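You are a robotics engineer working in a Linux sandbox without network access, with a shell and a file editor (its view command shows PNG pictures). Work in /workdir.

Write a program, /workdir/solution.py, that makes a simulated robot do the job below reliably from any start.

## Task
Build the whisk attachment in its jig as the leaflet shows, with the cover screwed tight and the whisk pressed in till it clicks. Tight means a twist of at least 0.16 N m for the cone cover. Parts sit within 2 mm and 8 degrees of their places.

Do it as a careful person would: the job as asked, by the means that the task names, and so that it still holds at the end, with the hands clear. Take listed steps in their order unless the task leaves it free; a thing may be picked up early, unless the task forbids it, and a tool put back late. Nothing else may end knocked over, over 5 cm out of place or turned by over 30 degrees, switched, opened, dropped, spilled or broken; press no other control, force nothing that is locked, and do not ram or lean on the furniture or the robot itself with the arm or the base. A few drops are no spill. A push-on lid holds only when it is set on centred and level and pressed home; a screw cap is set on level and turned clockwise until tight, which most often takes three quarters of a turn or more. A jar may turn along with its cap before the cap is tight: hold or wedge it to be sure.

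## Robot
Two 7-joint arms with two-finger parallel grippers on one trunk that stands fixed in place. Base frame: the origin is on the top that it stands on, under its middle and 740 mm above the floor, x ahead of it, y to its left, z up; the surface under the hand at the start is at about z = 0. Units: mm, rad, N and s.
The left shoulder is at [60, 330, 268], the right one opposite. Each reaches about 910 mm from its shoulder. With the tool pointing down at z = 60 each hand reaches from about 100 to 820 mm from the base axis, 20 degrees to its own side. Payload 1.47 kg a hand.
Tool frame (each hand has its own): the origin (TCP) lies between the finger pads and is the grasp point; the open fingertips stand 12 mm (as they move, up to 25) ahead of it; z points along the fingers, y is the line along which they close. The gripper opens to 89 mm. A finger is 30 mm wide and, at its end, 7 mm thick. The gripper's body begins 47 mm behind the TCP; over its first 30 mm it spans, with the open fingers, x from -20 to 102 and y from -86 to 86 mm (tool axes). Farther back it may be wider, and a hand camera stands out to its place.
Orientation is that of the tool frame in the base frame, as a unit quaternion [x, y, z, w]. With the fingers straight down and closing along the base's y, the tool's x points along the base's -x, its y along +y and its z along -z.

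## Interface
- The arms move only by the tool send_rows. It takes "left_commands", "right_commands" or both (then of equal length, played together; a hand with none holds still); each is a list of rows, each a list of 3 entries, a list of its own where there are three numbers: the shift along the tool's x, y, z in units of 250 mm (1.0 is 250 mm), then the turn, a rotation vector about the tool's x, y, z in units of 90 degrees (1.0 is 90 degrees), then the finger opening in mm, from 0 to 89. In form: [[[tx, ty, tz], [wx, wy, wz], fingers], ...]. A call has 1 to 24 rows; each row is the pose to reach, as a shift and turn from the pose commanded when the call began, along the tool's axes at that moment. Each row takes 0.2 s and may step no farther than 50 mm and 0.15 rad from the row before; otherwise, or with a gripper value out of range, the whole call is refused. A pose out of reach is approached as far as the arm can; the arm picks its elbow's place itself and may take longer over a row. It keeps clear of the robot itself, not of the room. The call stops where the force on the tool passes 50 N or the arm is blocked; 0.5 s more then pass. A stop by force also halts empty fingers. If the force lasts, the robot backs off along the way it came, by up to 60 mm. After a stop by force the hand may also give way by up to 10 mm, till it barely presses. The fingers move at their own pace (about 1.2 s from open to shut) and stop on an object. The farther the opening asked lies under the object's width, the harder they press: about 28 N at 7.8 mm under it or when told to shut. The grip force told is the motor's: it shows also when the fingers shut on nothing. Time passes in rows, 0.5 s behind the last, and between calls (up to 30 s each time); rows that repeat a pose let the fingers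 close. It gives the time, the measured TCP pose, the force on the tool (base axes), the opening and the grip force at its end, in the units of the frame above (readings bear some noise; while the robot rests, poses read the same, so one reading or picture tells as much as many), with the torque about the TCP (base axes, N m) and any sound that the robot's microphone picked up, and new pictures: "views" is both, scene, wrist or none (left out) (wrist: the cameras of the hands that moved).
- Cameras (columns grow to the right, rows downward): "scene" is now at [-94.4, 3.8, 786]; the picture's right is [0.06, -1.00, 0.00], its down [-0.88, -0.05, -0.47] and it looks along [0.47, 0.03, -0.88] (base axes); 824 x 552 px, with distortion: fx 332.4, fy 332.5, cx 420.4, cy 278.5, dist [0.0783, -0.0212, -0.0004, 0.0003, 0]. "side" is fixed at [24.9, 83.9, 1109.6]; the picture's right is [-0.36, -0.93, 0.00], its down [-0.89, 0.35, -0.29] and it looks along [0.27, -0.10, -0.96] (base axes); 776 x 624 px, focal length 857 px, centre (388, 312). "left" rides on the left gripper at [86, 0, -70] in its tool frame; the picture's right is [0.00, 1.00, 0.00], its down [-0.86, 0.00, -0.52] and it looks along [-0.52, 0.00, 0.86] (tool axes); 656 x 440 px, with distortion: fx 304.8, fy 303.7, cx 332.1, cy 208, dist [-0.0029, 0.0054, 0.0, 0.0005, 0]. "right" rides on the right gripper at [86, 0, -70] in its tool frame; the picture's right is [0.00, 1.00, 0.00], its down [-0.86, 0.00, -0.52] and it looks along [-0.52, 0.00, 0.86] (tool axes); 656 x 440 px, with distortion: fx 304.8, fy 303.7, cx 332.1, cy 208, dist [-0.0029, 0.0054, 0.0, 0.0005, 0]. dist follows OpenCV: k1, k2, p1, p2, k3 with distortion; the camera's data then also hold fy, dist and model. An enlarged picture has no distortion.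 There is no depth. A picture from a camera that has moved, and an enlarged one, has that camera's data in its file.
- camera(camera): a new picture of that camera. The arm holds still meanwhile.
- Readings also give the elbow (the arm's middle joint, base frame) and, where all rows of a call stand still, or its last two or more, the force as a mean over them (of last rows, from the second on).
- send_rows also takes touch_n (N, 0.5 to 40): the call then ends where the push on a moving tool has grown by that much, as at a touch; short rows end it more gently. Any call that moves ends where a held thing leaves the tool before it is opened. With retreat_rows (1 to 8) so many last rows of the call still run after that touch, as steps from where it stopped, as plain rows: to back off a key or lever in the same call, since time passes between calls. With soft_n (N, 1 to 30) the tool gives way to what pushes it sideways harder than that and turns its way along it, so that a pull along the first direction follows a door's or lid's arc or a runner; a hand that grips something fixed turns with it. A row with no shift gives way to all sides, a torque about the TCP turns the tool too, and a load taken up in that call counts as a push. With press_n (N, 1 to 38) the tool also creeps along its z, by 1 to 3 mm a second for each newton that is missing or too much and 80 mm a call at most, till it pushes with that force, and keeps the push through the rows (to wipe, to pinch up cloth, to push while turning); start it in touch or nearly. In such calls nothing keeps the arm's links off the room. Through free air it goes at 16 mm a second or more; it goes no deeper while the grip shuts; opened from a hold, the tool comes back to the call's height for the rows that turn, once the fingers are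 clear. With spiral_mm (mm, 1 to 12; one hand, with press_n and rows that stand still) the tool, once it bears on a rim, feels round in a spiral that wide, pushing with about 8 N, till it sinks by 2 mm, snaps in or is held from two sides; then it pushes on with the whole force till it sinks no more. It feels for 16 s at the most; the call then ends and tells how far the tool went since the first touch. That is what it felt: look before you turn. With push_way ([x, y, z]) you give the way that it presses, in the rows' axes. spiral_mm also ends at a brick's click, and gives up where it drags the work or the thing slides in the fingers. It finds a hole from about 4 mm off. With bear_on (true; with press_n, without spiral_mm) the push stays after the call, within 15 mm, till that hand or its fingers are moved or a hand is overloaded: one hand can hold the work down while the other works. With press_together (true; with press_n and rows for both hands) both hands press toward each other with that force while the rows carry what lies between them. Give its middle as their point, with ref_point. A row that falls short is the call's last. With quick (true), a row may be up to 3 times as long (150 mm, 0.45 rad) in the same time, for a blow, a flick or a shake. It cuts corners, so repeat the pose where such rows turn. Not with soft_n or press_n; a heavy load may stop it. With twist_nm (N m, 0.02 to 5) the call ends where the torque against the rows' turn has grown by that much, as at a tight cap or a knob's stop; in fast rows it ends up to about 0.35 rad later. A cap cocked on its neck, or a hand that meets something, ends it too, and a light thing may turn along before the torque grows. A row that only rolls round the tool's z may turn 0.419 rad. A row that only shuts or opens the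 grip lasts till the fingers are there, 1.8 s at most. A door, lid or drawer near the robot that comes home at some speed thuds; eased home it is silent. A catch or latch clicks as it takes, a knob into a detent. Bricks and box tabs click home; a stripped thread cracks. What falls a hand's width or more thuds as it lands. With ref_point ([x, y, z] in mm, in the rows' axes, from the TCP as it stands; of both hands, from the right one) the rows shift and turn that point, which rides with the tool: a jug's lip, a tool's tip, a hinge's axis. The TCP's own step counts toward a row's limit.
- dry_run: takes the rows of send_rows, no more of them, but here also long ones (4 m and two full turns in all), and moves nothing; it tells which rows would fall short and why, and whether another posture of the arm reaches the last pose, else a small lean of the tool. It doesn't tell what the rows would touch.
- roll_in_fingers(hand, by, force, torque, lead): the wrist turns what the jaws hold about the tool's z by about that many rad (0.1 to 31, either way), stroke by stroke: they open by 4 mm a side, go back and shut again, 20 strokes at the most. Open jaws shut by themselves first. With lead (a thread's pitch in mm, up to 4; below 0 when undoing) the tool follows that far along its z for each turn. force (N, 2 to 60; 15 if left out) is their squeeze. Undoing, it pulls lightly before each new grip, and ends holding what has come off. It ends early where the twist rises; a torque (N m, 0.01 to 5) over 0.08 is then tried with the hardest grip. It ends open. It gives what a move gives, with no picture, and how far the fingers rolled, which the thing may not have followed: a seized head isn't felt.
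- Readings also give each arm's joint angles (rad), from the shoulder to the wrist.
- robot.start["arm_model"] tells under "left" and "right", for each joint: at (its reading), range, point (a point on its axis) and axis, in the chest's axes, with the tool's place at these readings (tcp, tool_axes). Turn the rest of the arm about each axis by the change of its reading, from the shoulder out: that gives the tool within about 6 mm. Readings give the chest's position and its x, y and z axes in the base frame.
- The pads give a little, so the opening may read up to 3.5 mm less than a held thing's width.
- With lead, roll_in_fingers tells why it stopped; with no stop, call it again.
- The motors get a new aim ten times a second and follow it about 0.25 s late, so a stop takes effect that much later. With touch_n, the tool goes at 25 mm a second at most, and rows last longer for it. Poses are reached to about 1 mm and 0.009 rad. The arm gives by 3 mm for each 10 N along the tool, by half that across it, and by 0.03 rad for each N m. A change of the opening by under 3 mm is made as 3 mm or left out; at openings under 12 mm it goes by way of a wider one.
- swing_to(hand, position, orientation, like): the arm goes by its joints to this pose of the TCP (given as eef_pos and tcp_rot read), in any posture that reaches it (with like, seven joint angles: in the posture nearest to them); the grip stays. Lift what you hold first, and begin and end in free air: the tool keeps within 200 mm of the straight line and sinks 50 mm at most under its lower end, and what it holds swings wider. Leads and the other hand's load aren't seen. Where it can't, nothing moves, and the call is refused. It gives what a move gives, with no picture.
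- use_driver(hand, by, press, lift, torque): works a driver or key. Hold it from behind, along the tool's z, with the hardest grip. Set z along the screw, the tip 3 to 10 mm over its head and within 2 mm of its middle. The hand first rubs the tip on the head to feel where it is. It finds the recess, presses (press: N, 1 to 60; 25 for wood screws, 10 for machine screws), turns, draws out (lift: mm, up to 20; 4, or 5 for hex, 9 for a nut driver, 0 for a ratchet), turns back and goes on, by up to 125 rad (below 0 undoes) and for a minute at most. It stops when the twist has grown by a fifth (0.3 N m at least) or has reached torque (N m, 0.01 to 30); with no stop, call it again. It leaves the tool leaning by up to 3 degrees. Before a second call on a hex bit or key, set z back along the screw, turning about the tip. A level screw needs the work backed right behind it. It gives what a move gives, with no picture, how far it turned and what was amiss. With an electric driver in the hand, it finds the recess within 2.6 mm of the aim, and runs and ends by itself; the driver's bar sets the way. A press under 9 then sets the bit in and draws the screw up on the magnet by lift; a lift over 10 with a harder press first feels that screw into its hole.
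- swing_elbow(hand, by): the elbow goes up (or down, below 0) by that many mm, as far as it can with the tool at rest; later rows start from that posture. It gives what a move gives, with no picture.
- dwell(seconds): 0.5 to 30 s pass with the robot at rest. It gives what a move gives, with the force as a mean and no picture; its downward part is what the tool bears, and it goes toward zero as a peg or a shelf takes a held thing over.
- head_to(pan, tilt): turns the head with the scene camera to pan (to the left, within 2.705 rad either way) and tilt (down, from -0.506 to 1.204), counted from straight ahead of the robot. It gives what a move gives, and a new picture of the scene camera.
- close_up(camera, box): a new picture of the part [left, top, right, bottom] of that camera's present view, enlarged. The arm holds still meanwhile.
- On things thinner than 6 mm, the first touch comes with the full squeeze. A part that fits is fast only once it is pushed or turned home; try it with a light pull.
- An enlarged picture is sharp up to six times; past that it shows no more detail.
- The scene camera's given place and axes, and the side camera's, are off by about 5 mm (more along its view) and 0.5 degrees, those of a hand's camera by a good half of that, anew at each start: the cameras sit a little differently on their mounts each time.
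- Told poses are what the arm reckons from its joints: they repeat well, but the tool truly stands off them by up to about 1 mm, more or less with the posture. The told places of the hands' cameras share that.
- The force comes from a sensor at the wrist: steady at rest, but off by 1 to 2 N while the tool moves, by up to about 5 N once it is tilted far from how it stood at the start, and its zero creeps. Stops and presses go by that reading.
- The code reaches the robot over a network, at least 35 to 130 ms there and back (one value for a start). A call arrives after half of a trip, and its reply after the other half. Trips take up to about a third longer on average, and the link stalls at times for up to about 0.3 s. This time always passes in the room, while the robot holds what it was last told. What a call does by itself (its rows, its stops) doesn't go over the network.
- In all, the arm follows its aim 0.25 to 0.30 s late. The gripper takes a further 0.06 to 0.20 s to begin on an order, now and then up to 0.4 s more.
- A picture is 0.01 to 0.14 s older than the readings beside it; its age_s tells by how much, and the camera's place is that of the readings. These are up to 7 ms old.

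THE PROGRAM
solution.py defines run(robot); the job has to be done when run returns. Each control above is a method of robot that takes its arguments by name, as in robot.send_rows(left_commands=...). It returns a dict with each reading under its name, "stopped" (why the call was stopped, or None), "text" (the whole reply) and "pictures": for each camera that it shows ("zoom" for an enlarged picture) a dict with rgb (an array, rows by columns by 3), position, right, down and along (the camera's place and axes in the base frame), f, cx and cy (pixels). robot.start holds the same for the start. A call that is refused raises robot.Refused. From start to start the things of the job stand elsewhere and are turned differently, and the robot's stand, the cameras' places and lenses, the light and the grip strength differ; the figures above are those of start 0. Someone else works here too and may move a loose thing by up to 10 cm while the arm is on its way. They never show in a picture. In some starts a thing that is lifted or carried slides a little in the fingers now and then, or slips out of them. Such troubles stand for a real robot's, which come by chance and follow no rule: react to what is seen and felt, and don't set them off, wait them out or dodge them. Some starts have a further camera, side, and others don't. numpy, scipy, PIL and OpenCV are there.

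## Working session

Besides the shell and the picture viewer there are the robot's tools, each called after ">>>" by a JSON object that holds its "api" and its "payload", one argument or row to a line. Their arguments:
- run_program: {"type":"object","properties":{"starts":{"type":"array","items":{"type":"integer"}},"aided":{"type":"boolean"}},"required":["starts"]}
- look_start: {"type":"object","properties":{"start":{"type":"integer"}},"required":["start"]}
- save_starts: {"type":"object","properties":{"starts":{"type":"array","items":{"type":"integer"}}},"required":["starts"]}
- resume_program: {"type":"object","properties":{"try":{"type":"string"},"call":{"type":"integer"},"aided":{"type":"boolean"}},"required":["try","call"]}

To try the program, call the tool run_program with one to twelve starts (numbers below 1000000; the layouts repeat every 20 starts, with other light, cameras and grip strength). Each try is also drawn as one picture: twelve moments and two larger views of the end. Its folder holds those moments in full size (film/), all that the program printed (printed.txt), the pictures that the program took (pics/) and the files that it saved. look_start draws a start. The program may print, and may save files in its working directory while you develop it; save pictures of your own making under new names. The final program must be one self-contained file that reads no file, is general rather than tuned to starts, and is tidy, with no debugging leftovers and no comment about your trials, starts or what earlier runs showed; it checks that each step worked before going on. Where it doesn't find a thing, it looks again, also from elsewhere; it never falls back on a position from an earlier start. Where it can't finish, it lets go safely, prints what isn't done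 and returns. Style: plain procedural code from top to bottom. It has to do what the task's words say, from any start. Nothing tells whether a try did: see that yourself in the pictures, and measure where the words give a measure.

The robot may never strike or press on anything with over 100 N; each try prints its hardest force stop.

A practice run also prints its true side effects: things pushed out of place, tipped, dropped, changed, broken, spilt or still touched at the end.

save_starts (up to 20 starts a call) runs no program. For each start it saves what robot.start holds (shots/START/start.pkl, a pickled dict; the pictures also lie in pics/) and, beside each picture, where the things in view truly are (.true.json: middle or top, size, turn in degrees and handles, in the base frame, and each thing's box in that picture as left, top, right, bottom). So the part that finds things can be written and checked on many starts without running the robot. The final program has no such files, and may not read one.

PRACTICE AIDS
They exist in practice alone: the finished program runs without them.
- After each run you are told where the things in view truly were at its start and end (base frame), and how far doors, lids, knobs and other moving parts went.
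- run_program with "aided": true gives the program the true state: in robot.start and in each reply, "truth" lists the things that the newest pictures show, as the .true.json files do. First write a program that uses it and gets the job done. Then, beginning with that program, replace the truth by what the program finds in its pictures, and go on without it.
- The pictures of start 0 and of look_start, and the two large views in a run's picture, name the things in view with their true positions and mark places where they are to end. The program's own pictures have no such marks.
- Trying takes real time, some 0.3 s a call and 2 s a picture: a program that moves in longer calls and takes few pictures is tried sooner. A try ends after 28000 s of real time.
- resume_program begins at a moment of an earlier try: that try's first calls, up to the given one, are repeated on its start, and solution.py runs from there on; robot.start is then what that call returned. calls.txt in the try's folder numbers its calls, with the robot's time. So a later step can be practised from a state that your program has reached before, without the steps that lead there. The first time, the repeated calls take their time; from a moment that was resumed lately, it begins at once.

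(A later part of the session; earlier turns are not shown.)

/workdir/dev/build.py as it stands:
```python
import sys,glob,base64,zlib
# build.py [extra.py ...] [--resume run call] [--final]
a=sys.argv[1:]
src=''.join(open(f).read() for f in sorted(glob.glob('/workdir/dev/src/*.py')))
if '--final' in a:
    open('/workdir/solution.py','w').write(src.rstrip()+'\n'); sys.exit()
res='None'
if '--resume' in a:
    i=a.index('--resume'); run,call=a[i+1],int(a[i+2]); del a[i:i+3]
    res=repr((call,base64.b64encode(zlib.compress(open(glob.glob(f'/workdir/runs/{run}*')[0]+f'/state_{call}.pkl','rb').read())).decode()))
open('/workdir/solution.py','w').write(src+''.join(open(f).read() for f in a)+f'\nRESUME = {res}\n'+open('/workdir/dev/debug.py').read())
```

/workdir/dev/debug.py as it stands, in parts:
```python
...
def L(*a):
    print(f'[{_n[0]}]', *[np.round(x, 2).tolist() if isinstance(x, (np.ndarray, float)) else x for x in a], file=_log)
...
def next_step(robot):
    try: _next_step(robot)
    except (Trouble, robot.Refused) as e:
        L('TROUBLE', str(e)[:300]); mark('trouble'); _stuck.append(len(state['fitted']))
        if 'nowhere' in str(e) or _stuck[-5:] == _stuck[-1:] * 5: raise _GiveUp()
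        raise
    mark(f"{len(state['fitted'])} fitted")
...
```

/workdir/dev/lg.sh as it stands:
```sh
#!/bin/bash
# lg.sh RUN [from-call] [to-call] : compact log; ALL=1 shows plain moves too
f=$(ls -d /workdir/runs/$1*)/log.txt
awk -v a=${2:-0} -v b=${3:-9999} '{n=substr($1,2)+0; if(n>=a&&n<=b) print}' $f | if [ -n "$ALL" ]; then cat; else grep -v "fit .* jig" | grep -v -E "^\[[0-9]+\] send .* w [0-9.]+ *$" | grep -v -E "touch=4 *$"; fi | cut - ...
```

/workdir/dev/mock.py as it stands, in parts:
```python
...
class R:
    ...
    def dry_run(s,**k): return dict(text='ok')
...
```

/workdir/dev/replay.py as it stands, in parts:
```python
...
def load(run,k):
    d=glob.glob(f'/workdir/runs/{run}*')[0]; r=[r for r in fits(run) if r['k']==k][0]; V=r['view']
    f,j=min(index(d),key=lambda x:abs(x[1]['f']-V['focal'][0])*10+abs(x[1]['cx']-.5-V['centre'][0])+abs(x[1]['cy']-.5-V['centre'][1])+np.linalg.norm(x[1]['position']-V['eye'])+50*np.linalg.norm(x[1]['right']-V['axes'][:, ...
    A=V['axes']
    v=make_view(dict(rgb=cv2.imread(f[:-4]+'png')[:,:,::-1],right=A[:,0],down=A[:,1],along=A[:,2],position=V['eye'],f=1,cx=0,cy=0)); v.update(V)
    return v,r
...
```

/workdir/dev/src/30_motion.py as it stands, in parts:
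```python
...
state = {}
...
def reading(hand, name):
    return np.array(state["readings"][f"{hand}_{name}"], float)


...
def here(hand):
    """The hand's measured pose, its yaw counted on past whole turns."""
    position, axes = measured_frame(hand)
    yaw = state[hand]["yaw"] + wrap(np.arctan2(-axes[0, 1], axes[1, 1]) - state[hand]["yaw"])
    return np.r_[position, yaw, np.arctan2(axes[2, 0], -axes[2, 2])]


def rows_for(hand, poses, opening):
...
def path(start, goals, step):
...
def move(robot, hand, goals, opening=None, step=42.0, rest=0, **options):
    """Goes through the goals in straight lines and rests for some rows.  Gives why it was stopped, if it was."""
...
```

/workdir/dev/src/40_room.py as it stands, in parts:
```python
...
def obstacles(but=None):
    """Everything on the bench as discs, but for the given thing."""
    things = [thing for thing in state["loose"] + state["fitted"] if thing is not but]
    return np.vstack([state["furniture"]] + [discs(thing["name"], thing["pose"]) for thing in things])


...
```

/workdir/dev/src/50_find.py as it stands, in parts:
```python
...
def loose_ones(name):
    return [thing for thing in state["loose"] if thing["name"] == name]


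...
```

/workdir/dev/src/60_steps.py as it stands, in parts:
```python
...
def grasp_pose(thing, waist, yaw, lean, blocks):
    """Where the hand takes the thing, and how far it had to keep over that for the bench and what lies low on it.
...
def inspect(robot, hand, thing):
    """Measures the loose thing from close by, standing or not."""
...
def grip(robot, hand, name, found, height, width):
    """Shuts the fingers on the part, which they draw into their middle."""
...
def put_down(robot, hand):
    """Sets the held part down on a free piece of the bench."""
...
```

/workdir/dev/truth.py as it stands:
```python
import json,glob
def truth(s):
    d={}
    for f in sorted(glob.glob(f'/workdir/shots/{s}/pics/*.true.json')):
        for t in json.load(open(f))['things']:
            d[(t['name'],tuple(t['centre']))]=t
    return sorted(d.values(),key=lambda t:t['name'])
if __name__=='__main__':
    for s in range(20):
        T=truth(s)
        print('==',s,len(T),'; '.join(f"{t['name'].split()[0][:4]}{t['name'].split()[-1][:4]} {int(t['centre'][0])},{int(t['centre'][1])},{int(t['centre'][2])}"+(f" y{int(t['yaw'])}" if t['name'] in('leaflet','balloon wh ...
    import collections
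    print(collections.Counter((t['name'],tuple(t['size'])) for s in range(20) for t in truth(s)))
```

```bash
cd /workdir; export OMP_NUM_THREADS=1; python - <<'E'
import sys; sys.path.insert(0,'/workdir/dev')
from truth import *
print([t for t in truth(0) if 'holder' in t['name']])
E
cat dev/sv.py; cat dev/mock.py dev/mock_extra.py; ALL=1 W=250 dev/lg.sh 033 | grep -v "^\[[0-9]*\] dry" | head -40
```

```text
[{'name': 'whisk holder', 'centre': [450.0, -250.0, 8.0], 'size': [130.0, 60.0, 16.0], 'yaw': -90.0, 'tilt': 0, 'foot_top_z': [0.0, 16.0], 'box': [448, 146, 551, 218]}]
import pickle,glob,re,sys,time,os
sys.path.insert(0,'/workdir/dev'); from truth import truth
exec(''.join(open(f).read() for f in sorted(glob.glob('/workdir/dev/src/*.py'))))
NAMES = {'gearbox cup': 'cup', 'wide bush': 'bush', 'sun pinion': 'sun pinion', 'planet carrier': 'carrier', 'planet gear': 'planet', 'ring gear': 'ring gear', 'output spindle': 'spindle', 'spacer': 'spacer', 'spindle bearing': 'bearing', 'cone cover': 'cover', 'splash seal': 'seal', 'balloon whisk': 'whisk'}
def loadv(f):
    v=pickle.load(open(f,'rb')); v.pop('fields',None); v['image']=cv2.GaussianBlur(16*np.sqrt(v['rgb'].astype(np.float32)+4),(0,0),1.0); return v
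def scenes(pat='026*'):
    for f in sorted(glob.glob(f'/workdir/runs/{pat}/scene.pkl')):
        yield int(re.search(r'start(\d+)',f).group(1)),loadv(f)
# kinematic mock: perfect moves, blank pictures, fits return their guess. usage: mock.py START
import sys,os,pickle,numpy as np,json
from scipy.spatial.transform import Rotation as Ro
sys.path.insert(0,'/workdir/dev'); from truth import truth
S=int(sys.argv[1]); os.makedirs('/workdir/tmp/mock',exist_ok=True); os.chdir('/workdir/tmp/mock')
g={'__name__':'sol'}; exec(compile(open('/workdir/solution.py').read(),'/workdir/solution.py','exec'),g)
class R:
    class Refused(Exception): pass
    def __init__(s):
        s.start=pickle.load(open(f'/workdir/shots/{S}/start.pkl','rb')); s.start['truth']=truth(S); s.r=dict(s.start); s.r['text']=''
    def rep(s,dt=0.1): s.r['time_s']=round(s.r['time_s']+dt,1); return dict(s.r)
    def send_rows(s,**k):
        h='left' if 'left_commands' in k else 'right'; rows=k[h+'_commands']; assert 1<=len(rows)<=24
        p,q=np.zeros(3),Ro.identity()
        for t,w,f in rows:
            t=np.array(t)*250; w=Ro.from_rotvec(np.array(w)*np.pi/2); d=(q.inv()*w).as_rotvec()
            assert np.linalg.norm(t-p)<=50,('step',t-p); assert np.linalg.norm(d)<=0.15 or (np.linalg.norm(d[:2])<1e-6 and abs(d[2])<=.419),('turn',d); assert 0<=f<=89; p,q=t,w
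        A=Ro.from_quat(s.r[h+'_tcp_rot']); s.r[h+'_eef_pos']=np.round(s.r[h+'_eef_pos']+A.apply(p),1).tolist(); s.r[h+'_tcp_rot']=(A*q).as_quat().tolist()
        if f>0: s.r[h+'_width']=round(f,1)
        elif g['state'][h]['opening']>0: s.r[h+'_width']=round(g['PARTS'][g['_last'][0]]['width'] if g['state'][h]['opening']<40 or g['_last'][0]!='whisk' else 43,1)
        return s.rep(len(rows)*.2+.5)
    def swing_to(s,hand,position,orientation,like): s.r[hand+'_joint angles']=like; s.r[hand+'_eef_pos']=position; s.r[hand+'_tcp_rot']=orientation; return s.rep(2)
    def dry_run(s,**k): return dict(text='ok')
    def close_up(s,camera,box): return dict(s.rep(),pictures=dict(zoom=dict(s.start['pictures'][camera],rgb=np.zeros((44,66,3),np.uint8))))
    def __getattr__(s,k): return lambda **kw: s.rep()
g['_last']=['cover']
def same(view,name,pose,*a,**k):
    g['_last'][0]=name
    if name!='jig': g['seen_edges'](view,name,pose)
    return pose,1.0
g['locate']=g['fit']=same
def cal(robot,hand,jig): g['state'][hand]['jig']=jig
g['calibrate']=cal
if os.path.exists('/workdir/dev/mock_extra.py'): exec(open('/workdir/dev/mock_extra.py').read())
g['run'](R())
_first=[True]
def msurvey(robot):
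    st=g['state']
    for hand in g['SIDE']: g['park'](robot,hand,g['READY'])
    if _first[0]:
        sv=pickle.load(open(f'/workdir/tmp/surv{S}.pkl','rb'))
        for k in ('loose','jig','furniture','plain'): st[k]=sv[k]
        for h in g['SIDE']: st[h]['jig']=st['jig']
        _first[0]=False
    else:
        inv={v:k for k,v in MN.items()}
        for n in g['missing_parts']():
            for t in truth(S):
                if t['name']==inv[n] and all(np.linalg.norm(o['pose'][0][:2]-t['centre'][:2])>15 for o in st['loose']) and n in g['missing_parts']():
                    st['loose'].append(dict(name=n,pose=g['resting'](n,np.array(t['centre'])*[1,1,0],0,np.pi/2)))
    st['surveyed']=st['untouched']=True
MN = {'gearbox cup': 'cup', 'wide bush': 'bush', 'sun pinion': 'sun pinion', 'planet carrier': 'carrier', 'planet gear': 'planet', 'ring gear': 'ring gear', 'output spindle': 'spindle', 'spacer': 'spacer', 'spindle bearing': 'bearing', 'cone cover': 'cover', 'splash seal': 'seal', 'balloon whisk': 'whisk'}
g['survey']=msurvey
def minspect(robot,hand,thing): g['_last'][0]=thing['name']
g['inspect']=minspect
_cg=g['choose_grasp']
def mcg(robot,thing):
    h,p,o,w=_cg(robot,thing); ch=g['grasp_choices'](thing)[0]
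    if abs(p[4])>0.01 or ch['gap']<6 or g['arm_room'](h,p)<25 or w[0]>30: print('   ',thing['name'],h,np.round(p,2).tolist(),w,'gap',round(ch['gap'],1),'room',round(g['arm_room'](h,p)))
    return h,p,o,w
g['choose_grasp']=mcg
_fp=g['free_place']
def mfp(robot,hand):
    p=_fp(robot,hand); print('    put',g['state'][hand]['held']['name'],hand,np.round(p,2).tolist()); return p
g['free_place']=mfp
_roll=g['roll']
def mroll(robot,hand,angle,rate,opening,**o):
    r=_roll(robot,hand,angle,rate,opening,**o)
    if rate==0.04: g['state']['readings'][hand+'_wrist_torque']=[0,0,0.25]
    return 'twist' if g['state']['turned']>9 and opening==0 else r
g['roll']=mroll
g['press']=lambda robot,hand,force: force>20
def mla(robot,name): msurvey(robot); return bool(g['loose_ones'](name))
g['look_around']=mla
[63] send l 121.5 328.0 459.9 320.4 y74.3 l-0.0 F 0.0 0.0 0.2 T -0.02 q -0.1 -0.6 -0.2 2.3 -0.1 1.4 -2.2 g 0.0 w 28.3  
[64] send l 122.3 330.3 459.6 320.4 y74.8 l0.0 F 0.0 0.0 0.1 T -0.01 q -0.1 -0.6 -0.2 2.3 -0.1 1.4 -2.1 g 0.1 w 28.3  
[65] swin l 123.5 330.2 459.9 319.6 y74.8 l0.0 F -0.2 -0.2 0.0 T -0.01 q -0.5 -0.6 0.0 2.3 0.0 1.4 -2.3 g 0.0 w 28.3  
[66] swin r 124.8 329.8 -459.5 320.2 y-74.3 l0.2 F 0.2 -0.2 0.7 T -0.01 q -0.5 -0.6 0.0 2.3 0.0 1.4 -2.3 g 0.0 w 88.8  
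[66] left 1.4 -45 [100.59, -240.72, 37.09, 0.52, 1.4] lift 0 room -1.66 18 left : row 16, 17, 18 (row 16: MEET the robot's body; short by 6.0 mm and 0.017 rad; NP)
[66] left 1.4 -30 [97.0, -236.04, 37.09, 0.78, 1.4] lift 0 room 4.61 18 left : row 17, 18 (row 17: MEET the robot's body; short by 34.0 mm and 0.0 rad; NP; it does with the tool turned by [-0.07, -0.07, 0.524] rad about the base axes)
[66] left 1.4 -15 [92.33, -232.44, 37.09, 1.05, 1.4] lift 0 room 11.35 18 left : row 17, 18 (row 17: MEET the robot's body; short by 10.0 mm and 0.0 rad; NP; it does with the tool turned by [-0.017, -0.035, 0.262] rad about the base axes)
[66] left 1.4 0 [86.88, -230.17, 37.09, 1.31, 1.4] lift 0 room 16.65 18 every row is in reach
[66] left 1.4 15 [81.03, -229.4, 37.09, 1.57, 1.4] lift 0 room 2.0 18 left : row 17, 18 (row 17: MEET the robot's body; short by 23.0 mm and 0.0 rad; another posture of the arm reaches the last pose)
[66] left 1.4 30 [75.18, -230.16, 37.09, 1.83, 1.4] lift 0 room -61.56 18 left : row 16, 17, 18 (row 16: MEET the robot's body; short by 41.0 mm and 0.157 rad; NP; it does with the tool turned by [0.175, 0.07, -0.175] rad about the base axes)
[66] left 1.2 -45 [97.26, -242.64, 41.24, 0.52, 1.2] lift 0 room -6.34 18 left : row 16, 17, 18 (row 16: MEET the other arm; short by 20.0 mm and 0.052 rad; NP)
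[66] left 1.2 -30 [94.28, -238.75, 41.24, 0.78, 1.2] lift 0 room -0.72 18 left : row 16, 17, 18 (row 16: MEET the other arm; short by 14.0 mm and 0.035 rad; NP)
[66] left 1.2 -15 [90.4, -235.77, 41.24, 1.05, 1.2] lift 0 room 5.9 18 left : row 16, 17, 18 (row 16: MEET the other arm; short by 4.0 mm and 0.017 rad; NP; it does with the tool turned by [-0.087, -0.157, 0.489] rad about the base axes)
[66] left 1.2 0 [85.88, -233.89, 41.24, 1.31, 1.2] lift 0 room 11.39 18 left : row 17, 18 (row 17: MEET the robot's body; short by 10.0 mm and 0.0 rad; NP; it does with the tool turned by [-0.017, -0.087, 0.244] rad about the base axes)
[66] left 1.2 15 [81.02, -233.24, 41.24, 1.57, 1.2] lift 0 room -10.41 18 left : row 18 (row 18: MEET the robot's body; short by 12.0 mm and 0.0 rad; another posture of the arm reaches the last pose)
[66] left 1.2 30 [76.17, -233.88, 41.24, 1.83, 1.2] lift 0 room -54.64 18 left : row 16, 17, 18 (row 16: MEET the robot's body; short by 24.0 mm and 0.087 rad; NP; it does with the tool turned by [-0.017, 0.087, -0.244] rad about the base axes)
[66] left 0.95 -45 [92.2, -245.55, 45.22, 0.52, 0.95] lift 0 room -11.55 17 left : row 15, 16, 17 (row 15: MEET the other arm; short by 72.0 mm and 0.157 rad; NP)
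[66] left 0.95 -30 [90.15, -242.88, 45.22, 0.78, 0.95] lift 0 room -6.83 18 left : row 16, 17, 18 (row 16: MEET the other arm; short by 73.0 mm and 0.157 rad; NP)
[66] left 0.95 -15 [87.47, -240.82, 45.22, 1.05, 0.95] lift 0 room -0.37 18 left : row 16, 17, 18 (row 16: MEET the other arm; short by 78.0 mm and 0.192 rad; NP)
[66] left 0.95 0 [84.36, -239.52, 45.22, 1.31, 0.95] lift 0 room 5.37 18 left : row 16, 17, 18 (row 16: MEET the other arm; short by 82.0 mm and 0.209 rad; NP)
[66] left 0.95 15 [81.02, -239.08, 45.22, 1.57, 0.95] lift 0 room -1.35 18 left : row 16, 17, 18 (row 16: MEET the other arm; short by 85.0 mm and 0.244 rad; NP)
[66] left 0.95 30 [77.67, -239.52, 45.22, 1.83, 0.95] lift 0 room -22.74 18 left : row 15, 16, 17, 18 (row 15: MEET the robot's body; short by 6.0 mm and 0.017 rad; NP)
[66] left 0.7 -45 [86.44, -248.87, 47.63, 0.52, 0.7] lift 0 room -36.71 18 left : row 15, 16, 17, 18 (row 15: MEET the other arm; short by 36.0 mm and 0.07 rad; NP)
[66] left 0.7 -30 [85.44, -247.57, 47.63, 0.78, 0.7] lift 0 room -34.17 18 left : row 15, 16, 17, 18 (row 15: MEET the other arm; short by 36.0 mm and 0.07 rad; NP)
[66] left 0.7 -15 [84.15, -246.57, 47.63, 1.05, 0.7] lift 0 room -26.3 18 left : row 16, 17, 18 (row 16: MEET the other arm; short by 116.0 mm and 0.244 rad; NP)
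[66] left 0.7 0 [82.63, -245.94, 47.63, 1.31, 0.7] lift 0 room -23.68 18 left : row 16, 17, 18 (row 16: MEET the other arm; short by 111.0 mm and 0.262 rad; NP)
[66] left 0.7 15 [81.01, -245.72, 47.63, 1.57, 0.7] lift 0 room -26.3 18 left : row 16, 17, 18 (row 16: MEET the other arm; short by 101.0 mm and 0.262 rad; NP)
[66] left 0.7 30 [79.38, -245.93, 47.63, 1.83, 0.7] lift 0 room -34.17 18 left : row 16, 17, 18 (row 16: MEET the other arm; short by 91.0 mm and 0.279 rad; NP)
[66] left -0.7 -45 [88.43, -247.72, 45.7, 3.66, -0.7] lift 0 room -13.96 18 left : row 16, 17, 18 (row 16: MEET the other arm; short by 45.0 mm and 0.14 rad; NP)
[66] left -0.7 -30 [87.07, -245.95, 45.7, 3.93, -0.7] lift 0 room -9.75 18 left : row 16, 17, 18 (row 16: MEET the other arm; short by 42.0 mm and 0.157 rad; NP)
[66] left -0.7 -15 [85.3, -244.58, 45.7, 4.19, -0.7] lift 0 room -3.39 18 left : row 16, 17, 18 (row 16: MEET the other arm; short by 38.0 mm and 0.157 rad; NP)
[66] left -0.7 0 [83.23, -243.72, 45.7, 4.45, -0.7] lift 0 room 2.49 18 left : row 16, 17, 18 (row 16: MEET the robot's body; short by 48.0 mm and 0.192 rad; NP)
[66] left -0.7 15 [81.01, -243.43, 45.7, -1.57, -0.7] lift 0 room -3.39 16 left : row 13, 14, 15, 16 (row 13: joint 1 at its end (1 is at the shoulder); short by 14.0 mm and 0.035 rad; NP)
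[66] left -0.7 30 [78.79, -243.72, 45.7, -1.31, -0.7] lift 0 room -9.75 17 left : row 15, 16, 17 (row 15: MEET the other arm; short by 69.0 mm and 0.14 rad; NP)
[66] left -0.55 -45 [85.02, -249.69, 46.69, 3.66, -0.55] lift 0 room -15.77 18 left : row 16, 17, 18 (row 16: MEET the other arm; short by 75.0 mm and 0.209 rad; NP)
[66] left -0.55 -30 [84.28, -248.73, 46.69, 3.93, -0.55] lift 0 room -12.0 18 left : row 16, 17, 18 (row 16: MEET the other arm; short by 73.0 mm and 0.227 rad; NP)
[66] left -0.55 -15 [83.32, -247.99, 46.69, 4.19, -0.55] lift 0 room -5.71 18 left : row 16, 17, 18 (row 16: MEET the other arm; short by 71.0 mm and 0.244 rad; NP)
[66] left -0.55 0 [82.21, -247.52, 46.69, 4.45, -0.55] lift 0 room 0.28 18 left : row 16, 17, 18 (row 16: MEET the other arm; short by 70.0 mm and 0.297 rad; NP)
[66] left -0.55 15 [81.01, -247.36, 46.69, -1.57, -0.55] lift 0 room -5.71 17 left : row 14, 15, 16, 17 (row 14: joint 1 at its end (1 is at the shoulder); short by 45.0 mm and 0.105 rad; NP)
[66] left -0.55 30 [79.81, -247.52, 46.69, -1.31, -0.55] lift 0 room -12.0 18 left : row 15, 16, 17, 18 (row 15: MEET the other arm; short by 10.0 mm and 0.017 rad; NP)
```

```bash
cd /workdir; cat dev/x9.py; grep -n "TROUBLE\|>> " runs/034_start147/log.txt | head -40; ALL=1 W=250 dev/lg.sh 034_start147 60 135 | grep -v "fit\|srch" | awk '/dry/{n++; if(n>1) next} !/dry/{if(n>1) print "   (" n " dry)"; n=0} {print}' | tail -42
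```

```text
def resumed(robot):
    for hand in SIDE: park(robot, hand, READY)
    thing = loose_ones("sun pinion")[0]
    thing["pose"] = (np.array([81., -252, 0]), np.eye(3))
    az = azimuth("right", thing["pose"][0])
    for hand in SIDE:
        for lean in (1.4, 1.2, 0.95, 0.7, -0.7, -0.55):
            for d in (-45, -30, -15, 0, 15, 30):
                yaw = az + np.radians(d) + np.pi * (lean < 0)
                ys = wrist_yaws(hand, thing["pose"][0], yaw, TURN)
                if not len(ys):
                    ys = [azimuth(hand, thing["pose"][0]) + SIDE[hand] * np.radians(168) + wrap(yaw - azimuth(hand, thing["pose"][0]) - SIDE[hand] * np.radians(168))]
                goal, lift = grasp_pose(thing, (20, 15), ys[0], lean, obstacles(but=thing))
                poses = route(hand, raised(goal, 70), 60)
                poses = [*poses[np.unique(np.linspace(1, len(poses) - 1, 16).astype(int))], raised(goal, 35), goal]
                try: t = robot._r.dry_run(**{f"{hand}_commands": rows_for(hand, poses, 22)})["text"]
                except robot.Refused as e: t = 'REF' + str(e)
                L(hand, lean, d, goal, 'lift', lift, 'room', arm_room(hand, goal), len(poses), t.replace('hand would fall short', '').replace('no clear posture reaches the last pose from here', 'NP').replace('the arm would meet', 'MEET'))
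1:[0] >> survey
37:[31] >> take cup
45:[38] >> line_up left 0
59:[48] >> take bush
65:[53] >> line_up left 0
78:[63] >> take sun pinion
84:[68] TROUBLE the arm didn't get to its place
86:[68] >> survey
94:[80] >> take sun pinion
101:[86] TROUBLE no hand reaches the sun pinion
103:[86] >> survey
110:[97] >> take sun pinion
111:[97] TROUBLE no hand reaches the sun pinion
113:[97] >> survey
120:[108] >> look_around sun pinion
130:[128] >> take sun pinion
132:[129] TROUBLE no hand reaches the sun pinion
134:[129] >> survey
143:[142] >> look_around sun pinion
148:[151] >> take sun pinion
149:[151] TROUBLE no hand reaches the sun pinion
[80] NOTED 10s whisk 338 -229 T83; cover 298 278; spindle 215 114; carrier 354 412; seal 236 -25; ring gear 407 124; bearing 181 -277; spacer 233 -161; planet 264 -214; planet 223 -229; sun pinion 82 -252; planet 415 -77 MISSING []
[80] >> take sun pinion
[81] dry right : row 16, 17 (row 16: the arm would meet the robot's body; short by 22.0 mm and 0.0 rad; NP)
   (6 dry)
[86] TROUBLE no hand reaches the sun pinion
[86] MARK trouble
[86] >> survey
[87] swin l 160.6 329.8 460.0 320.2 y74.6 l0.1 F 0.0 -0.1 0.1 T 0.0 q 0.8 -1.0 -0.7 2.3 -0.6 1.7 -1.6 g 0.1 w 28.3  
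[88] swin r 162.8 330.0 -460.6 320.2 y-74.6 l0.1 F 0.5 0.3 -0.2 T 0.0 q 0.8 -1.0 -0.7 2.3 -0.6 1.7 -1.6 g 0.1 w 28.9  
[89] head r 163.8 329.6 -460.3 320.3 y-74.6 l0.1 F 0.8 0.6 -0.4 T 0.0 q 0.8 -1.0 -0.7 2.3 -0.6 1.7 -1.6 g 0.0 w 28.9 pan=0.0 tilt=1.09 
[96] swin l 168.2 330.1 459.8 320.3 y74.2 l-0.0 F 0.1 -0.4 0.2 T 0.0 q -0.5 -0.6 0.0 2.3 0.0 1.4 -2.3 g 0.1 w 28.3  
[97] swin r 170.4 329.9 -459.9 320.1 y-74.3 l-0.1 F 0.3 0.3 0.0 T 0.0 q -0.4 -0.6 -0.0 2.3 -0.0 1.4 -2.3 g 0.0 w 28.9  
[97] NOTED 13s whisk 339 -229 T83; cover 298 278; spindle 215 114; carrier 354 412; seal 236 -25; ring gear 407 124; bearing 181 -277; planet 264 -214; spacer 233 -161; planet 223 -229; planet 415 -77; sun pinion 82 -252 MISSING []
[97] >> take sun pinion
[97] TROUBLE no hand reaches the sun pinion
[97] MARK trouble
[97] >> survey
[98] swin l 187.0 330.4 460.5 320.1 y74.5 l0.1 F 0.0 -0.1 0.3 T -0.01 q 0.8 -1.0 -0.7 2.3 -0.6 1.7 -1.6 g 0.0 w 28.3  
[99] swin r 189.2 329.8 -459.9 319.9 y-74.5 l0.1 F -0.1 0.5 0.1 T 0.0 q 0.8 -1.0 -0.7 2.3 -0.6 1.7 -1.6 g 0.0 w 28.9  
[100] head r 190.3 329.8 -460.1 319.8 y-74.5 l-0.0 F 0.2 0.5 0.2 T 0.0 q 0.8 -1.0 -0.7 2.3 -0.6 1.7 -1.6 g 0.1 w 28.9 pan=0.0 tilt=1.09 
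[107] swin l 194.4 329.9 459.7 320.3 y74.6 l-0.1 F -0.2 -0.1 0.3 T -0.01 q -0.5 -0.6 0.0 2.3 0.0 1.4 -2.3 g 0.1 w 28.3  
[108] swin r 196.6 330.4 -460.1 319.9 y-74.2 l-0.2 F 0.9 0.5 -0.2 T 0.0 q -0.4 -0.6 -0.0 2.3 -0.0 1.4 -2.3 g 0.0 w 28.9  
[108] NOTED 14s whisk 339 -229 T83; cover 298 278; spindle 215 114; carrier 354 412; seal 236 -25; ring gear 407 124; bearing 181 -277; spacer 233 -161; planet 264 -214; planet 223 -229; planet 415 -77 MISSING ['sun pinion']
[108] >> look_around sun pinion
[109] send l 216.3 309.9 141.4 268.2 y160.3 l0.4 F 0.0 -0.3 0.2 T -0.01 q -0.5 -0.9 0.8 2.4 0.6 1.5 -0.3 g 0.0 w 88.8  
[110] send l 219.1 230.4 59.6 250.8 y-171.1 l-0.4 F 0.0 -0.3 0.2 T 0.0 q -0.4 -1.2 0.9 2.4 0.8 1.7 0.3 g 0.0 w 88.8  
[117] NOTED 5s  MISSING ['sun pinion']
[118] send l 231.1 362.9 356.2 302.2 y103.1 l0.4 F 0.1 -0.4 0.1 T -0.01 q -0.5 -0.6 0.3 2.4 0.2 1.4 -1.6 g 0.1 w 88.8  
[119] send l 233.3 329.2 460.0 320.1 y74.5 l0.1 F 0.0 -0.3 0.4 T 0.0 q -0.4 -0.6 -0.0 2.3 -0.0 1.4 -2.3 g 0.1 w 88.8  
[120] send r 239.5 311.2 -140.3 268.3 y-160.4 l0.1 F 0.7 0.3 0.0 T 0.01 q -0.5 -0.9 0.8 2.4 0.6 1.5 -0.3 g 0.1 w 88.8  
[121] send r 242.3 230.2 -60.1 251.1 y171.1 l-0.2 F 0.8 0.0 0.0 T 0.0 q -0.4 -1.2 0.9 2.4 0.8 1.7 0.3 g 0.0 w 88.8  
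[128] NOTED 4s sun pinion 36 188 T90 MISSING []
[128] >> take sun pinion
[129] dry right : row 14, 15, 16, 17, 18 (row 14: the arm would meet the other arm; short by 4.0 mm and 0.035 rad; NP; it does with the tool tu
[129] TROUBLE no hand reaches the sun pinion
[129] MARK trouble
[129] >> survey
[130] swin l 250.6 330.7 459.8 319.8 y74.5 l-0.1 F 0.2 -0.4 0.4 T 0.0 q 0.8 -1.0 -0.7 2.3 -0.6 1.7 -1.6 g 0.1 w 88.8  
[131] send r 255.6 363.0 -357.1 302.5 y-103.4 l0.2 F 0.8 0.5 -0.2 T -0.01 q -0.5 -0.6 0.3 2.4 0.2 1.4 -1.6 g 0.1 w 88.8  
[132] send r 257.8 329.6 -459.8 319.3 y-74.5 l0.0 F 0.7 0.9 -0.3 T 0.0 q -0.4 -0.6 -0.0 2.3 -0.0 1.4 -2.3 g 0.1 w 88.8  
[133] swin r 260.0 330.0 -460.1 319.8 y-74.7 l-0.1 F 0.0 0.3 0.4 T 0.0 q 0.8 -1.0 -0.7 2.3 -0.6 1.7 -1.6 g 0.0 w 88.8  
[134] head r 261.1 329.9 -460.1 319.7 y-74.7 l-0.2 F 0.1 0.2 0.3 T 0.0 q 0.8 -1.0 -0.7 2.3 -0.6 1.7 -1.6 g 0.0 w 88.8 pan=0.0 tilt=1.09 
```

```bash
cd /workdir; ALL=1 W=330 dev/lg.sh 034_start147 63 86 | grep -v "swin\|head"; grep "right" runs/033*/log.txt | grep -v swin | cut -c1-200 | sed 's/right : //; s/lift 0//'
```

```text
[63]   fit 27 bush 330.3 -1.2 23.5 y-2.1 t0.5 s 0.95
[63] MARK 2 fitted
[63] >> take sun pinion
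[64] send l 119.6 328.8 459.3 321.1 y74.6 l-0.0 F 0.0 0.0 -0.1 T 0.0 q -0.2 -0.6 -0.2 2.3 -0.1 1.4 -2.2 g 0.1 w 28.3  
[65] dry every row is in reach
[66] send r 124.7 236.7 -202.3 169.5 y36.2 l23.9 F 0.1 0.4 -0.1 T 0.01 q 0.9 -0.5 -0.2 2.6 -0.1 1.4 -3.1 g 0.0 w 28.9  
[67] send r 128.1 87.1 -232.6 84.8 y74.1 l68.6 F 0.0 0.0 0.1 T 0.0 q 3.1 -0.8 -1.9 2.5 -0.5 1.7 -2.5 g 0.1 w 28.9  right hand out of reach, approached as far as the arm can: row 14 (row 14: the arm would meet the robot's body; short by 10.0 mm and 0.0 rad)
[68] send r 128.9 87.0 -232.9 85.1 y74.1 l68.5 F -0.1 0.0 0.1 T 0.02 q 3.1 -0.8 -1.9 2.5 -0.4 1.7 -2.5 g 0.1 w 28.9  right hand out of reach, approached as far as the arm can: row 1 (row 1: the arm would meet the robot's body; short by 9.0 mm and 0.0 rad)
[68] TROUBLE the arm didn't get to its place
[68] MARK trouble
[68] >> survey
[70] send r 135.9 363.4 -261.2 230.3 y8.8 l-0.3 F 0.3 0.3 -0.5 T 0.0 q 1.5 -1.2 -0.9 2.5 -0.8 1.6 -2.3 g 0.0 w 28.9  
[71] send r 139.3 330.4 -460.6 320.5 y-74.6 l0.0 F -0.1 0.7 0.2 T 0.0 q 0.9 -1.1 -0.8 2.3 -0.7 1.8 -1.5 g 0.1 w 28.9  
[80] NOTED 10s whisk 338 -229 T83; cover 298 278; spindle 215 114; carrier 354 412; seal 236 -25; ring gear 407 124; bearing 181 -277; spacer 233 -161; planet 264 -214; planet 223 -229; sun pinion 82 -252; planet 415 -77 MISSING []
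[80] >> take sun pinion
[81] dry right : row 16, 17 (row 16: the arm would meet the robot's body; short by 22.0 mm and 0.0 rad; NP)
[82] dry left : row 17, 18 (row 17: the arm would meet the robot's body; short by 12.0 mm and 0.0 rad; NP; it does with the tool turned by [-0
[83] dry right : row 17, 18 (row 17: the arm would meet the robot's body; short by 25.0 mm and 0.0 rad; NP; it does with the tool turned by [-
[84] dry right : row 17, 18 (row 17: the arm would meet the robot's body; short by 27.0 mm and 0.0 rad; NP)
[85] dry left : row 16, 17, 18 (row 16: the arm would meet the other arm; short by 80.0 mm and 0.209 rad; NP)
[86] dry left : row 16, 17, 18 (row 16: the arm would meet the other arm; short by 8.0 mm and 0.017 rad; NP; it does with the tool turned by [
[86] TROUBLE no hand reaches the sun pinion
[86] MARK trouble
[86] >> survey
[66] right 1.4 -45 [100.59, -240.72, 37.09, 0.52, 1.4]  room -1.66 18 row 16, 17, 18 (row 16: MEET the robot's body; short by 11.0 mm and 0.087 rad; NP; it does with the tool turned by [
[66] right 1.4 -30 [97.0, -236.04, 37.09, 0.78, 1.4]  room 4.61 18 row 17, 18 (row 17: MEET the robot's body; short by 15.0 mm and 0.0 rad; NP; it does with the tool turned by [-0.035, -
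[66] right 1.4 -15 [92.33, -232.44, 37.09, 1.05, 1.4]  room 11.35 18 every row is in reach
[66] right 1.4 0 [86.88, -230.17, 37.09, 1.31, 1.4]  room 16.65 18 every row is in reach
[66] right 1.4 15 [81.03, -229.4, 37.09, -4.71, 1.4]  room 2.0 18 row 17 (row 17: MEET the robot's body; short by 22.0 mm and 0.0 rad; another posture of the arm reaches the last pose)
[66] right 1.4 30 [75.18, -230.16, 37.09, -4.45, 1.4]  room -61.56 18 row 16, 17, 18 (row 16: MEET the robot's body; short by 27.0 mm and 0.436 rad; NP; it does with the tool turned by [
[66] right 1.2 -45 [97.26, -242.64, 41.24, 0.52, 1.2]  room -6.34 17 row 15, 16, 17 (row 15: MEET the robot's body; short by 20.0 mm and 0.14 rad; NP; it does with the tool turned by [-0
[66] right 1.2 -30 [94.28, -238.75, 41.24, 0.78, 1.2]  room -0.72 18 row 17, 18 (row 17: MEET the robot's body; short by 25.0 mm and 0.0 rad; NP; it does with the tool turned by [-0.07, 
[66] right 1.2 -15 [90.4, -235.77, 41.24, 1.05, 1.2]  room 5.9 18 every row is in reach
[66] right 1.2 0 [85.88, -233.89, 41.24, 1.31, 1.2]  room 11.39 18 every row is in reach
[66] right 1.2 15 [81.02, -233.24, 41.24, -4.71, 1.2]  room -10.41 18 every row is in reach
[66] right 1.2 30 [76.17, -233.88, 41.24, -4.45, 1.2]  room -54.64 18 row 16, 17, 18 (row 16: MEET the robot's body; short by 21.0 mm and 0.209 rad; NP; it does with the tool turned by [
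[66] right 0.95 -45 [92.2, -245.55, 45.22, 0.52, 0.95]  room -11.55 15 row 13, 14, 15 (row 13: MEET the robot's body; short by 26.0 mm and 0.14 rad; NP)
[66] right 0.95 -30 [90.15, -242.88, 45.22, 0.78, 0.95]  room -6.83 16 row 14, 15, 16 (row 14: MEET the robot's body; short by 5.0 mm and 0.035 rad; NP; it does with the tool turned by [
[66] right 0.95 -15 [87.47, -240.82, 45.22, 1.05, 0.95]  room -0.37 16 row 15, 16 (row 15: MEET the robot's body; short by 10.0 mm and 0.0 rad; NP; it does with the tool turned by [-0.07
[66] right 0.95 0 [84.36, -239.52, 45.22, 1.31, 0.95]  room 5.37 17 every row is in reach
[66] right 0.95 15 [81.02, -239.08, 45.22, -4.71, 0.95]  room -1.35 18 every row is in reach
[66] right 0.95 30 [77.67, -239.52, 45.22, -4.45, 0.95]  room -22.74 18 row 16, 17, 18 (row 16: MEET the robot's body; short by 8.0 mm and 0.052 rad; NP; it does with the tool turned by 
[66] right 0.7 -45 [86.44, -248.87, 47.63, 0.52, 0.7]  room -36.71 13 row 11, 12, 13 (row 11: MEET the robot's body; short by 38.0 mm and 0.157 rad; NP)
[66] right 0.7 -30 [85.44, -247.57, 47.63, 0.78, 0.7]  room -34.17 14 row 12, 13, 14 (row 12: MEET the robot's body; short by 22.0 mm and 0.105 rad; NP)
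[66] right 0.7 -15 [84.15, -246.57, 47.63, 1.05, 0.7]  room -26.3 14 row 12, 13, 14 (row 12: MEET the robot's body; short by 36.0 mm and 0.175 rad; NP; it does with the tool turned by [-
[66] right 0.7 0 [82.63, -245.94, 47.63, 1.31, 0.7]  room -23.68 15 row 12, 13, 14, 15 (row 12: MEET the robot's body; short by 6.0 mm and 0.035 rad; NP; it does with the tool turned by 
[66] right 0.7 15 [81.01, -245.72, 47.63, -4.71, 0.7]  room -26.3 18 row 16, 17, 18 (row 16: MEET the robot's body; short by 8.0 mm and 0.035 rad; NP; it does with the tool turned by [-0
[66] right 0.7 30 [79.38, -245.93, 47.63, -4.45, 0.7]  room -34.17 18 row 16, 17, 18 (row 16: MEET the robot's body; short by 13.0 mm and 0.052 rad; NP)
[66] right -0.7 -45 [88.43, -247.72, 45.7, -2.62, -0.7]  room -13.96 18 row 16, 17, 18 (row 16: MEET the robot's body; short by 26.0 mm and 0.105 rad; NP)
[66] right -0.7 -30 [87.07, -245.95, 45.7, -2.36, -0.7]  room -9.75 18 row 16, 17, 18 (row 16: MEET the robot's body; short by 10.0 mm and 0.052 rad; NP)
[66] right -0.7 -15 [85.3, -244.58, 45.7, -2.1, -0.7]  room -3.39 18 row 17, 18 (row 17: MEET the robot's body; short by 18.0 mm and 0.0 rad; NP; it does with the tool turned by [-0.105,
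[66] right -0.7 0 [83.23, -243.72, 45.7, -1.83, -0.7]  room 2.49 18 every row is in reach
[66] right -0.7 15 [81.01, -243.43, 45.7, -1.57, -0.7]  room -3.39 18 row 17, 18 (row 17: MEET the robot's body; short by 16.0 mm and 0.0 rad; NP; it does with the tool turned by [0.0, 0
[66] right -0.7 30 [78.79, -243.72, 45.7, -1.31, -0.7]  room -9.75 18 row 16, 17, 18 (row 16: MEET the robot's body; short by 10.0 mm and 0.052 rad; NP; it does with the tool turned by [
[66] right -0.55 -45 [85.02, -249.69, 46.69, -2.62, -0.55]  room -15.77 18 row 16, 17, 18 (row 16: MEET the robot's body; short by 29.0 mm and 0.105 rad; NP)
[66] right -0.55 -30 [84.28, -248.73, 46.69, -2.36, -0.55]  room -12.0 18 row 16, 17, 18 (row 16: MEET the robot's body; short by 14.0 mm and 0.052 rad; NP)
[66] right -0.55 -15 [83.32, -247.99, 46.69, -2.1, -0.55]  room -5.71 18 row 17, 18 (row 17: MEET the robot's body; short by 23.0 mm and 0.0 rad; NP; it does with the tool turned by [-0.
[66] right -0.55 0 [82.21, -247.52, 46.69, -1.83, -0.55]  room 0.28 18 every row is in reach
[66] right -0.55 15 [81.01, -247.36, 46.69, -1.57, -0.55]  room -5.71 18 row 16, 17, 18 (row 16: MEET the robot's body; short by 7.0 mm and 0.035 rad; NP; it does with the tool turned by
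[66] right -0.55 30 [79.81, -247.52, 46.69, -1.31, -0.55]  room -12.0 18 row 16, 17, 18 (row 16: MEET the robot's body; short by 20.0 mm and 0.105 rad; NP)
```

```bash
cd /workdir; cat > dev/x11.py <<'E'

def resumed(robot):
    hand = 'right'; thing = loose_ones("sun pinion")[0]
    L('model', [(round(j['at'],2), j['range']) for j in robot.start['arm_model'][hand]['joints']] if 'arm_model' in robot.start and 'joints' in robot.start['arm_model'][hand] else str(robot.start.get('arm_model'))[:900])
    goal = state[hand]["out of reach"].pop(); L('goal', goal, 'elbow', reading(hand, 'elbow'))
    state['readings'] = robot.swing_elbow(hand=hand, by=250); L('elbow', reading(hand, 'elbow'))
    move(robot, hand, [goal], rest=2); L('elbow', reading(hand, 'elbow'))
    inspect(robot, hand, thing)
    pose, lift = grasp_pose(thing, (20, 15), goal[3], goal[4], obstacles(but=thing)); L(pose, lift)
    robot.dry_run(right_commands=rows_for(hand, path(here(hand), [pose], 10), 29))
    move(robot, hand, [pose], step=5, touch_n=4); L('elbow', reading(hand, 'elbow'))
    if here(hand)[2] > pose[2] + 2:
        state['readings'] = robot.swing_elbow(hand=hand, by=250); L('elbow', reading(hand, 'elbow'))
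        move(robot, hand, [pose], step=5, touch_n=4); L('elbow', reading(hand, 'elbow'))
    grip(robot, hand, 'sun pinion', thing["pose"], 20, 15)
    state.update(loose=[other for other in state["loose"] if other is not thing], untouched=False)
    put_down(robot, hand)
    next_step(robot)
E
python dev/build.py dev/x11.py --resume 034_start147 68
```

```text
(no output)
```

>>> {"api": "resume_program", "payload": {
  "try": "034_start147",
  "call": 68
}}

```text
start 147: the program crashed; ended at 138 s after 11 calls; force stops 0; side effects: none; picture: runs/037_start147/film.png
truly, at the start (base frame, mm): gearbox cup middle [144.0, 9.0, 12.0], turned -132.0 degrees; wide bush middle [345.0, 181.0, 4.0], turned 10.0 degrees; sun pinion middle [81.0, -252.0, 15.0], turned -54.0 degrees; planet carrier middle [352.0, 411.0, 11.0], turned 175.0 degrees; planet gear middle [223.0, -229.0, 5.0], turned 69.0 degrees; planet gear middle [264.0, -214.0, 5.0], turned -78.0 degrees; planet gear middle [416.0, -76.0, 5.0], turned -66.0 degrees; ring gear middle [407.0, 124.0, 9.0], turned -4.0 degrees; output spindle middle [214.0, 114.0, 20.0], turned 85.0 degrees; spacer middle [233.0, -161.0, 4.0], turned -36.0 degrees; spindle bearing middle [181.0, -277.0, 4.0], turned -35.0 degrees; cone cover middle [297.0, 278.0, 26.0], turned 100.0 degrees; splash seal middle [235.0, -25.0, 4.0], turned -90.0 degrees; balloon whisk middle [343.0, -307.0, 15.0], turned 20.0 degrees; whisk holder middle [400.0, -200.0, 8.0], turned -90.0 degrees; leaflet middle [574.0, 20.0, 133.0], turned -90.0 degrees
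truly, at the end (base frame, mm): gearbox cup middle [330.0, 0.0, 20.0], turned -90.0 degrees; wide bush middle [330.0, 0.0, 28.0], turned 10.0 degrees; sun pinion middle [81.0, -252.0, 15.0], turned -54.0 degrees; planet carrier middle [352.0, 411.0, 11.0], turned 175.0 degrees; planet gear middle [223.0, -229.0, 5.0], turned 69.0 degrees; planet gear middle [264.0, -214.0, 5.0], turned -78.0 degrees; planet gear middle [416.0, -76.0, 5.0], turned -66.0 degrees; ring gear middle [407.0, 124.0, 9.0], turned -4.0 degrees; output spindle middle [214.0, 114.0, 20.0], turned 85.0 degrees; spacer middle [233.0, -161.0, 4.0], turned -36.0 degrees; spindle bearing middle [181.0, -277.0, 4.0], turned -35.0 degrees; cone cover middle [297.0, 278.0, 26.0], turned 100.0 degrees; splash seal middle [235.0, -25.0, 4.0], turned -90.0 degrees; balloon whisk middle [343.0, -307.0, 15.0], turned 20.0 degrees; whisk holder middle [400.0, -200.0, 8.0], turned -90.0 degrees
Traceback (most recent call last):
  File "solution.py", line 2002, in run
    globals().get('resumed', work)(r)
    ~~~~~~~~~~~~~~~~~~~~~~~~~~~~~~^^^
  File "solution.py", line 1900, in resumed
    grip(robot, hand, 'sun pinion', thing["pose"], 20, 15)
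    ~~~~^^^^^^^^^^^^^^^^^^^^^^^^^^^^^^^^^^^^^^^^^^^^^^^^^^
  File "solution.py", line 1357, in grip
    raise Trouble(f"the fingers didn't shut on the {name}")
<run_path>.Trouble: the fingers didn't shut on the sun pinion
```

```bash
cd /workdir; ALL=1 W=420 dev/lg.sh 037 | grep -v Trace | head -40; python - <<'E'
import pickle
s=pickle.load(open('/workdir/shots/7/start.pkl','rb')); print(s['arm_model']['right'])
E
```

```text
[68] model {'left': {'at': [1.56748, -0.79011, -0.90635, 2.18428, -0.59341, 1.52455, -2.27381], 'range': [[-3.05433, 3.05433], [-2.02458, 2.05949], [-3.05433, 3.05433], [-0.05236, 3.15905], [-3.05433, 3.05433], [-1.65806, 3.10669], [-3.05433, 3.05433]], 'point': [[60.0, 330.0, 0.0], [60.0, 330.0, 0.0], [59.3, 538.1, 206.2], [100.7, 515.5, 229.2], [357.1, 280.4, 277.3], [357.1, 280.4, 277.3], [406.1, 222.4, 180.3]], '
[68] goal [86.66, -234.32, 76.01, 1.3, 1.2] elbow [293.0, -299.9, 451.1]
[69] swin r 129.8 87.1 -232.9 85.1 y74.0 l68.5 F 0.2 0.0 0.3 T -0.03 q 3.1 -0.8 -1.9 2.5 -0.4 1.7 -2.5 g 0.0 w 28.9 by=250 right hand out of reach, approached as far as the arm can: row 1
[69] elbow [292.0, -300.0, 451.0]
[70] send r 130.6 87.1 -232.9 85.1 y74.2 l68.6 F 0.1 0.1 0.1 T 0.0 q 3.1 -0.8 -1.9 2.5 -0.4 1.7 -2.5 g 0.2 w 28.9  right hand out of reach, approached as far as the arm can: row 1 (row 1: the arm would meet the robot's body; short by 9.0 mm and 0.017 rad)
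[70] elbow [292.0, -300.0, 451.0]
[71]   srch 1 sun pinion 80.7 -252.0 -0.0 y6.5 t0.0 s 1.23
[71] [85.74, -233.93, 41.2, 1.3, 1.2] 0
[72] dry right : row 1, 2, 3, 4, 5 (row 1: the arm would meet the robot's body; short by 9.0 mm and 0.0 rad; NP; it does with the tool turned 
[73] send r 131.7 87.1 -232.9 85.1 y74.2 l68.6 F -0.1 0.0 0.4 T 0.01 q 3.1 -0.8 -1.9 2.5 -0.4 1.7 -2.5 g 0.0 w 28.9 touch=4 right hand out of reach, approached as far as the arm can: row 1 (row 1: the arm would meet the robot's body; short by 5.0 mm and 0.0 rad)
[73] elbow [292.0, -300.0, 451.0]
[74] swin r 132.6 87.1 -232.9 85.1 y74.2 l68.6 F 0.0 -0.1 0.0 T -0.01 q 3.1 -0.8 -1.9 2.5 -0.4 1.7 -2.5 g 0.1 w 28.9 by=250 right hand out of reach, approached as far as the arm can: row 1
[74] elbow [292.0, -300.0, 451.0]
[75] send r 133.4 87.1 -232.9 85.1 y74.2 l68.6 F 0.1 -0.2 0.3 T -0.01 q 3.1 -0.8 -1.9 2.5 -0.4 1.7 -2.5 g 0.0 w 28.9 touch=4 right hand out of reach, approached as far as the arm can: row 1 (row 1: the arm would meet the robot's body; short by 5.0 mm and 0.0 rad)
[75] elbow [292.0, -300.0, 451.0]
[76] send r 135.0 87.1 -232.9 85.1 y74.2 l68.6 F 0.1 0.0 0.1 T -0.01 q 3.1 -0.8 -1.9 2.5 -0.4 1.7 -2.5 g 22.7 w 0.0  
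[77] send r 136.2 87.1 -232.9 85.0 y74.2 l68.6 F -0.4 0.1 0.1 T 0.06 q 3.1 -0.8 -1.9 2.5 -0.4 1.7 -2.5 g 0.1 w 4.0  
[78] send r 137.0 86.8 -233.1 92.7 y74.1 l68.6 F -0.7 -0.2 0.4 T 0.09 q 3.0 -0.9 -1.8 2.5 -0.4 1.7 -2.5 g 0.0 w 4.0  
[79] send r 137.9 86.8 -233.0 92.7 y74.1 l68.6 F -0.3 -0.3 0.4 T 0.03 q 3.0 -0.9 -1.8 2.5 -0.4 1.7 -2.5 g 0.0 w 10.0  
  File "solution.py", line 2002, in run
    globals().get('resumed', work)(r)
    ~~~~~~~~~~~~~~~~~~~~~~~~~~~~~~^^^
  File "solution.py", line 1900, in resumed
    grip(robot, hand, 'sun pinion', thing["pose"], 20, 15)
    ~~~~^^^^^^^^^^^^^^^^^^^^^^^^^^^^^^^^^^^^^^^^^^^^^^^^^^
  File "solution.py", line 1357, in grip
    raise Trouble(f"the fingers didn't shut on the {name}")
<run_path>.Trouble: the fingers didn't shut on the sun pinion

{'at': [1.15122, -0.35465, -0.64717, 2.10818, -0.21764, 1.32628, -2.55324], 'range': [[-3.05433, 3.05433], [-2.02458, 2.05949], [-3.05433, 3.05433], [-0.05236, 3.15905], [-3.05433, 3.05433], [-1.65806, 3.10669], [-3.05433, 3.05433]], 'point': [[60.0, -330.0, 0.0], [60.0, -330.0, 0.0], [18.6, -422.9, 274.8], [63.5, -399.9, 289.3], [364.5, -219.3, 279.9], [364.5, -219.3, 279.9], [427.7, -177.1, 182.9]], 'axis': [[0.0, 0.0, 1.0], [-0.9133, 0.4073, 0.0], [-0.1414, -0.3171, 0.9378], [-0.4983, 0.8413, 0.2094], [0.8072, 0.5383, -0.2421], [-0.5549, 0.8319, -0.0001], [0.0001, -0.0001, -1.0]], 'slides': [False, False, False, False, False, False, False], 'tcp': [427.7, -177.2, 33.1], 'tool_axes': [[-1.0, 0.0001, -0.0001], [0.0001, 1.0, -0.0001], [0.0001, -0.0001, -1.0]]}
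```

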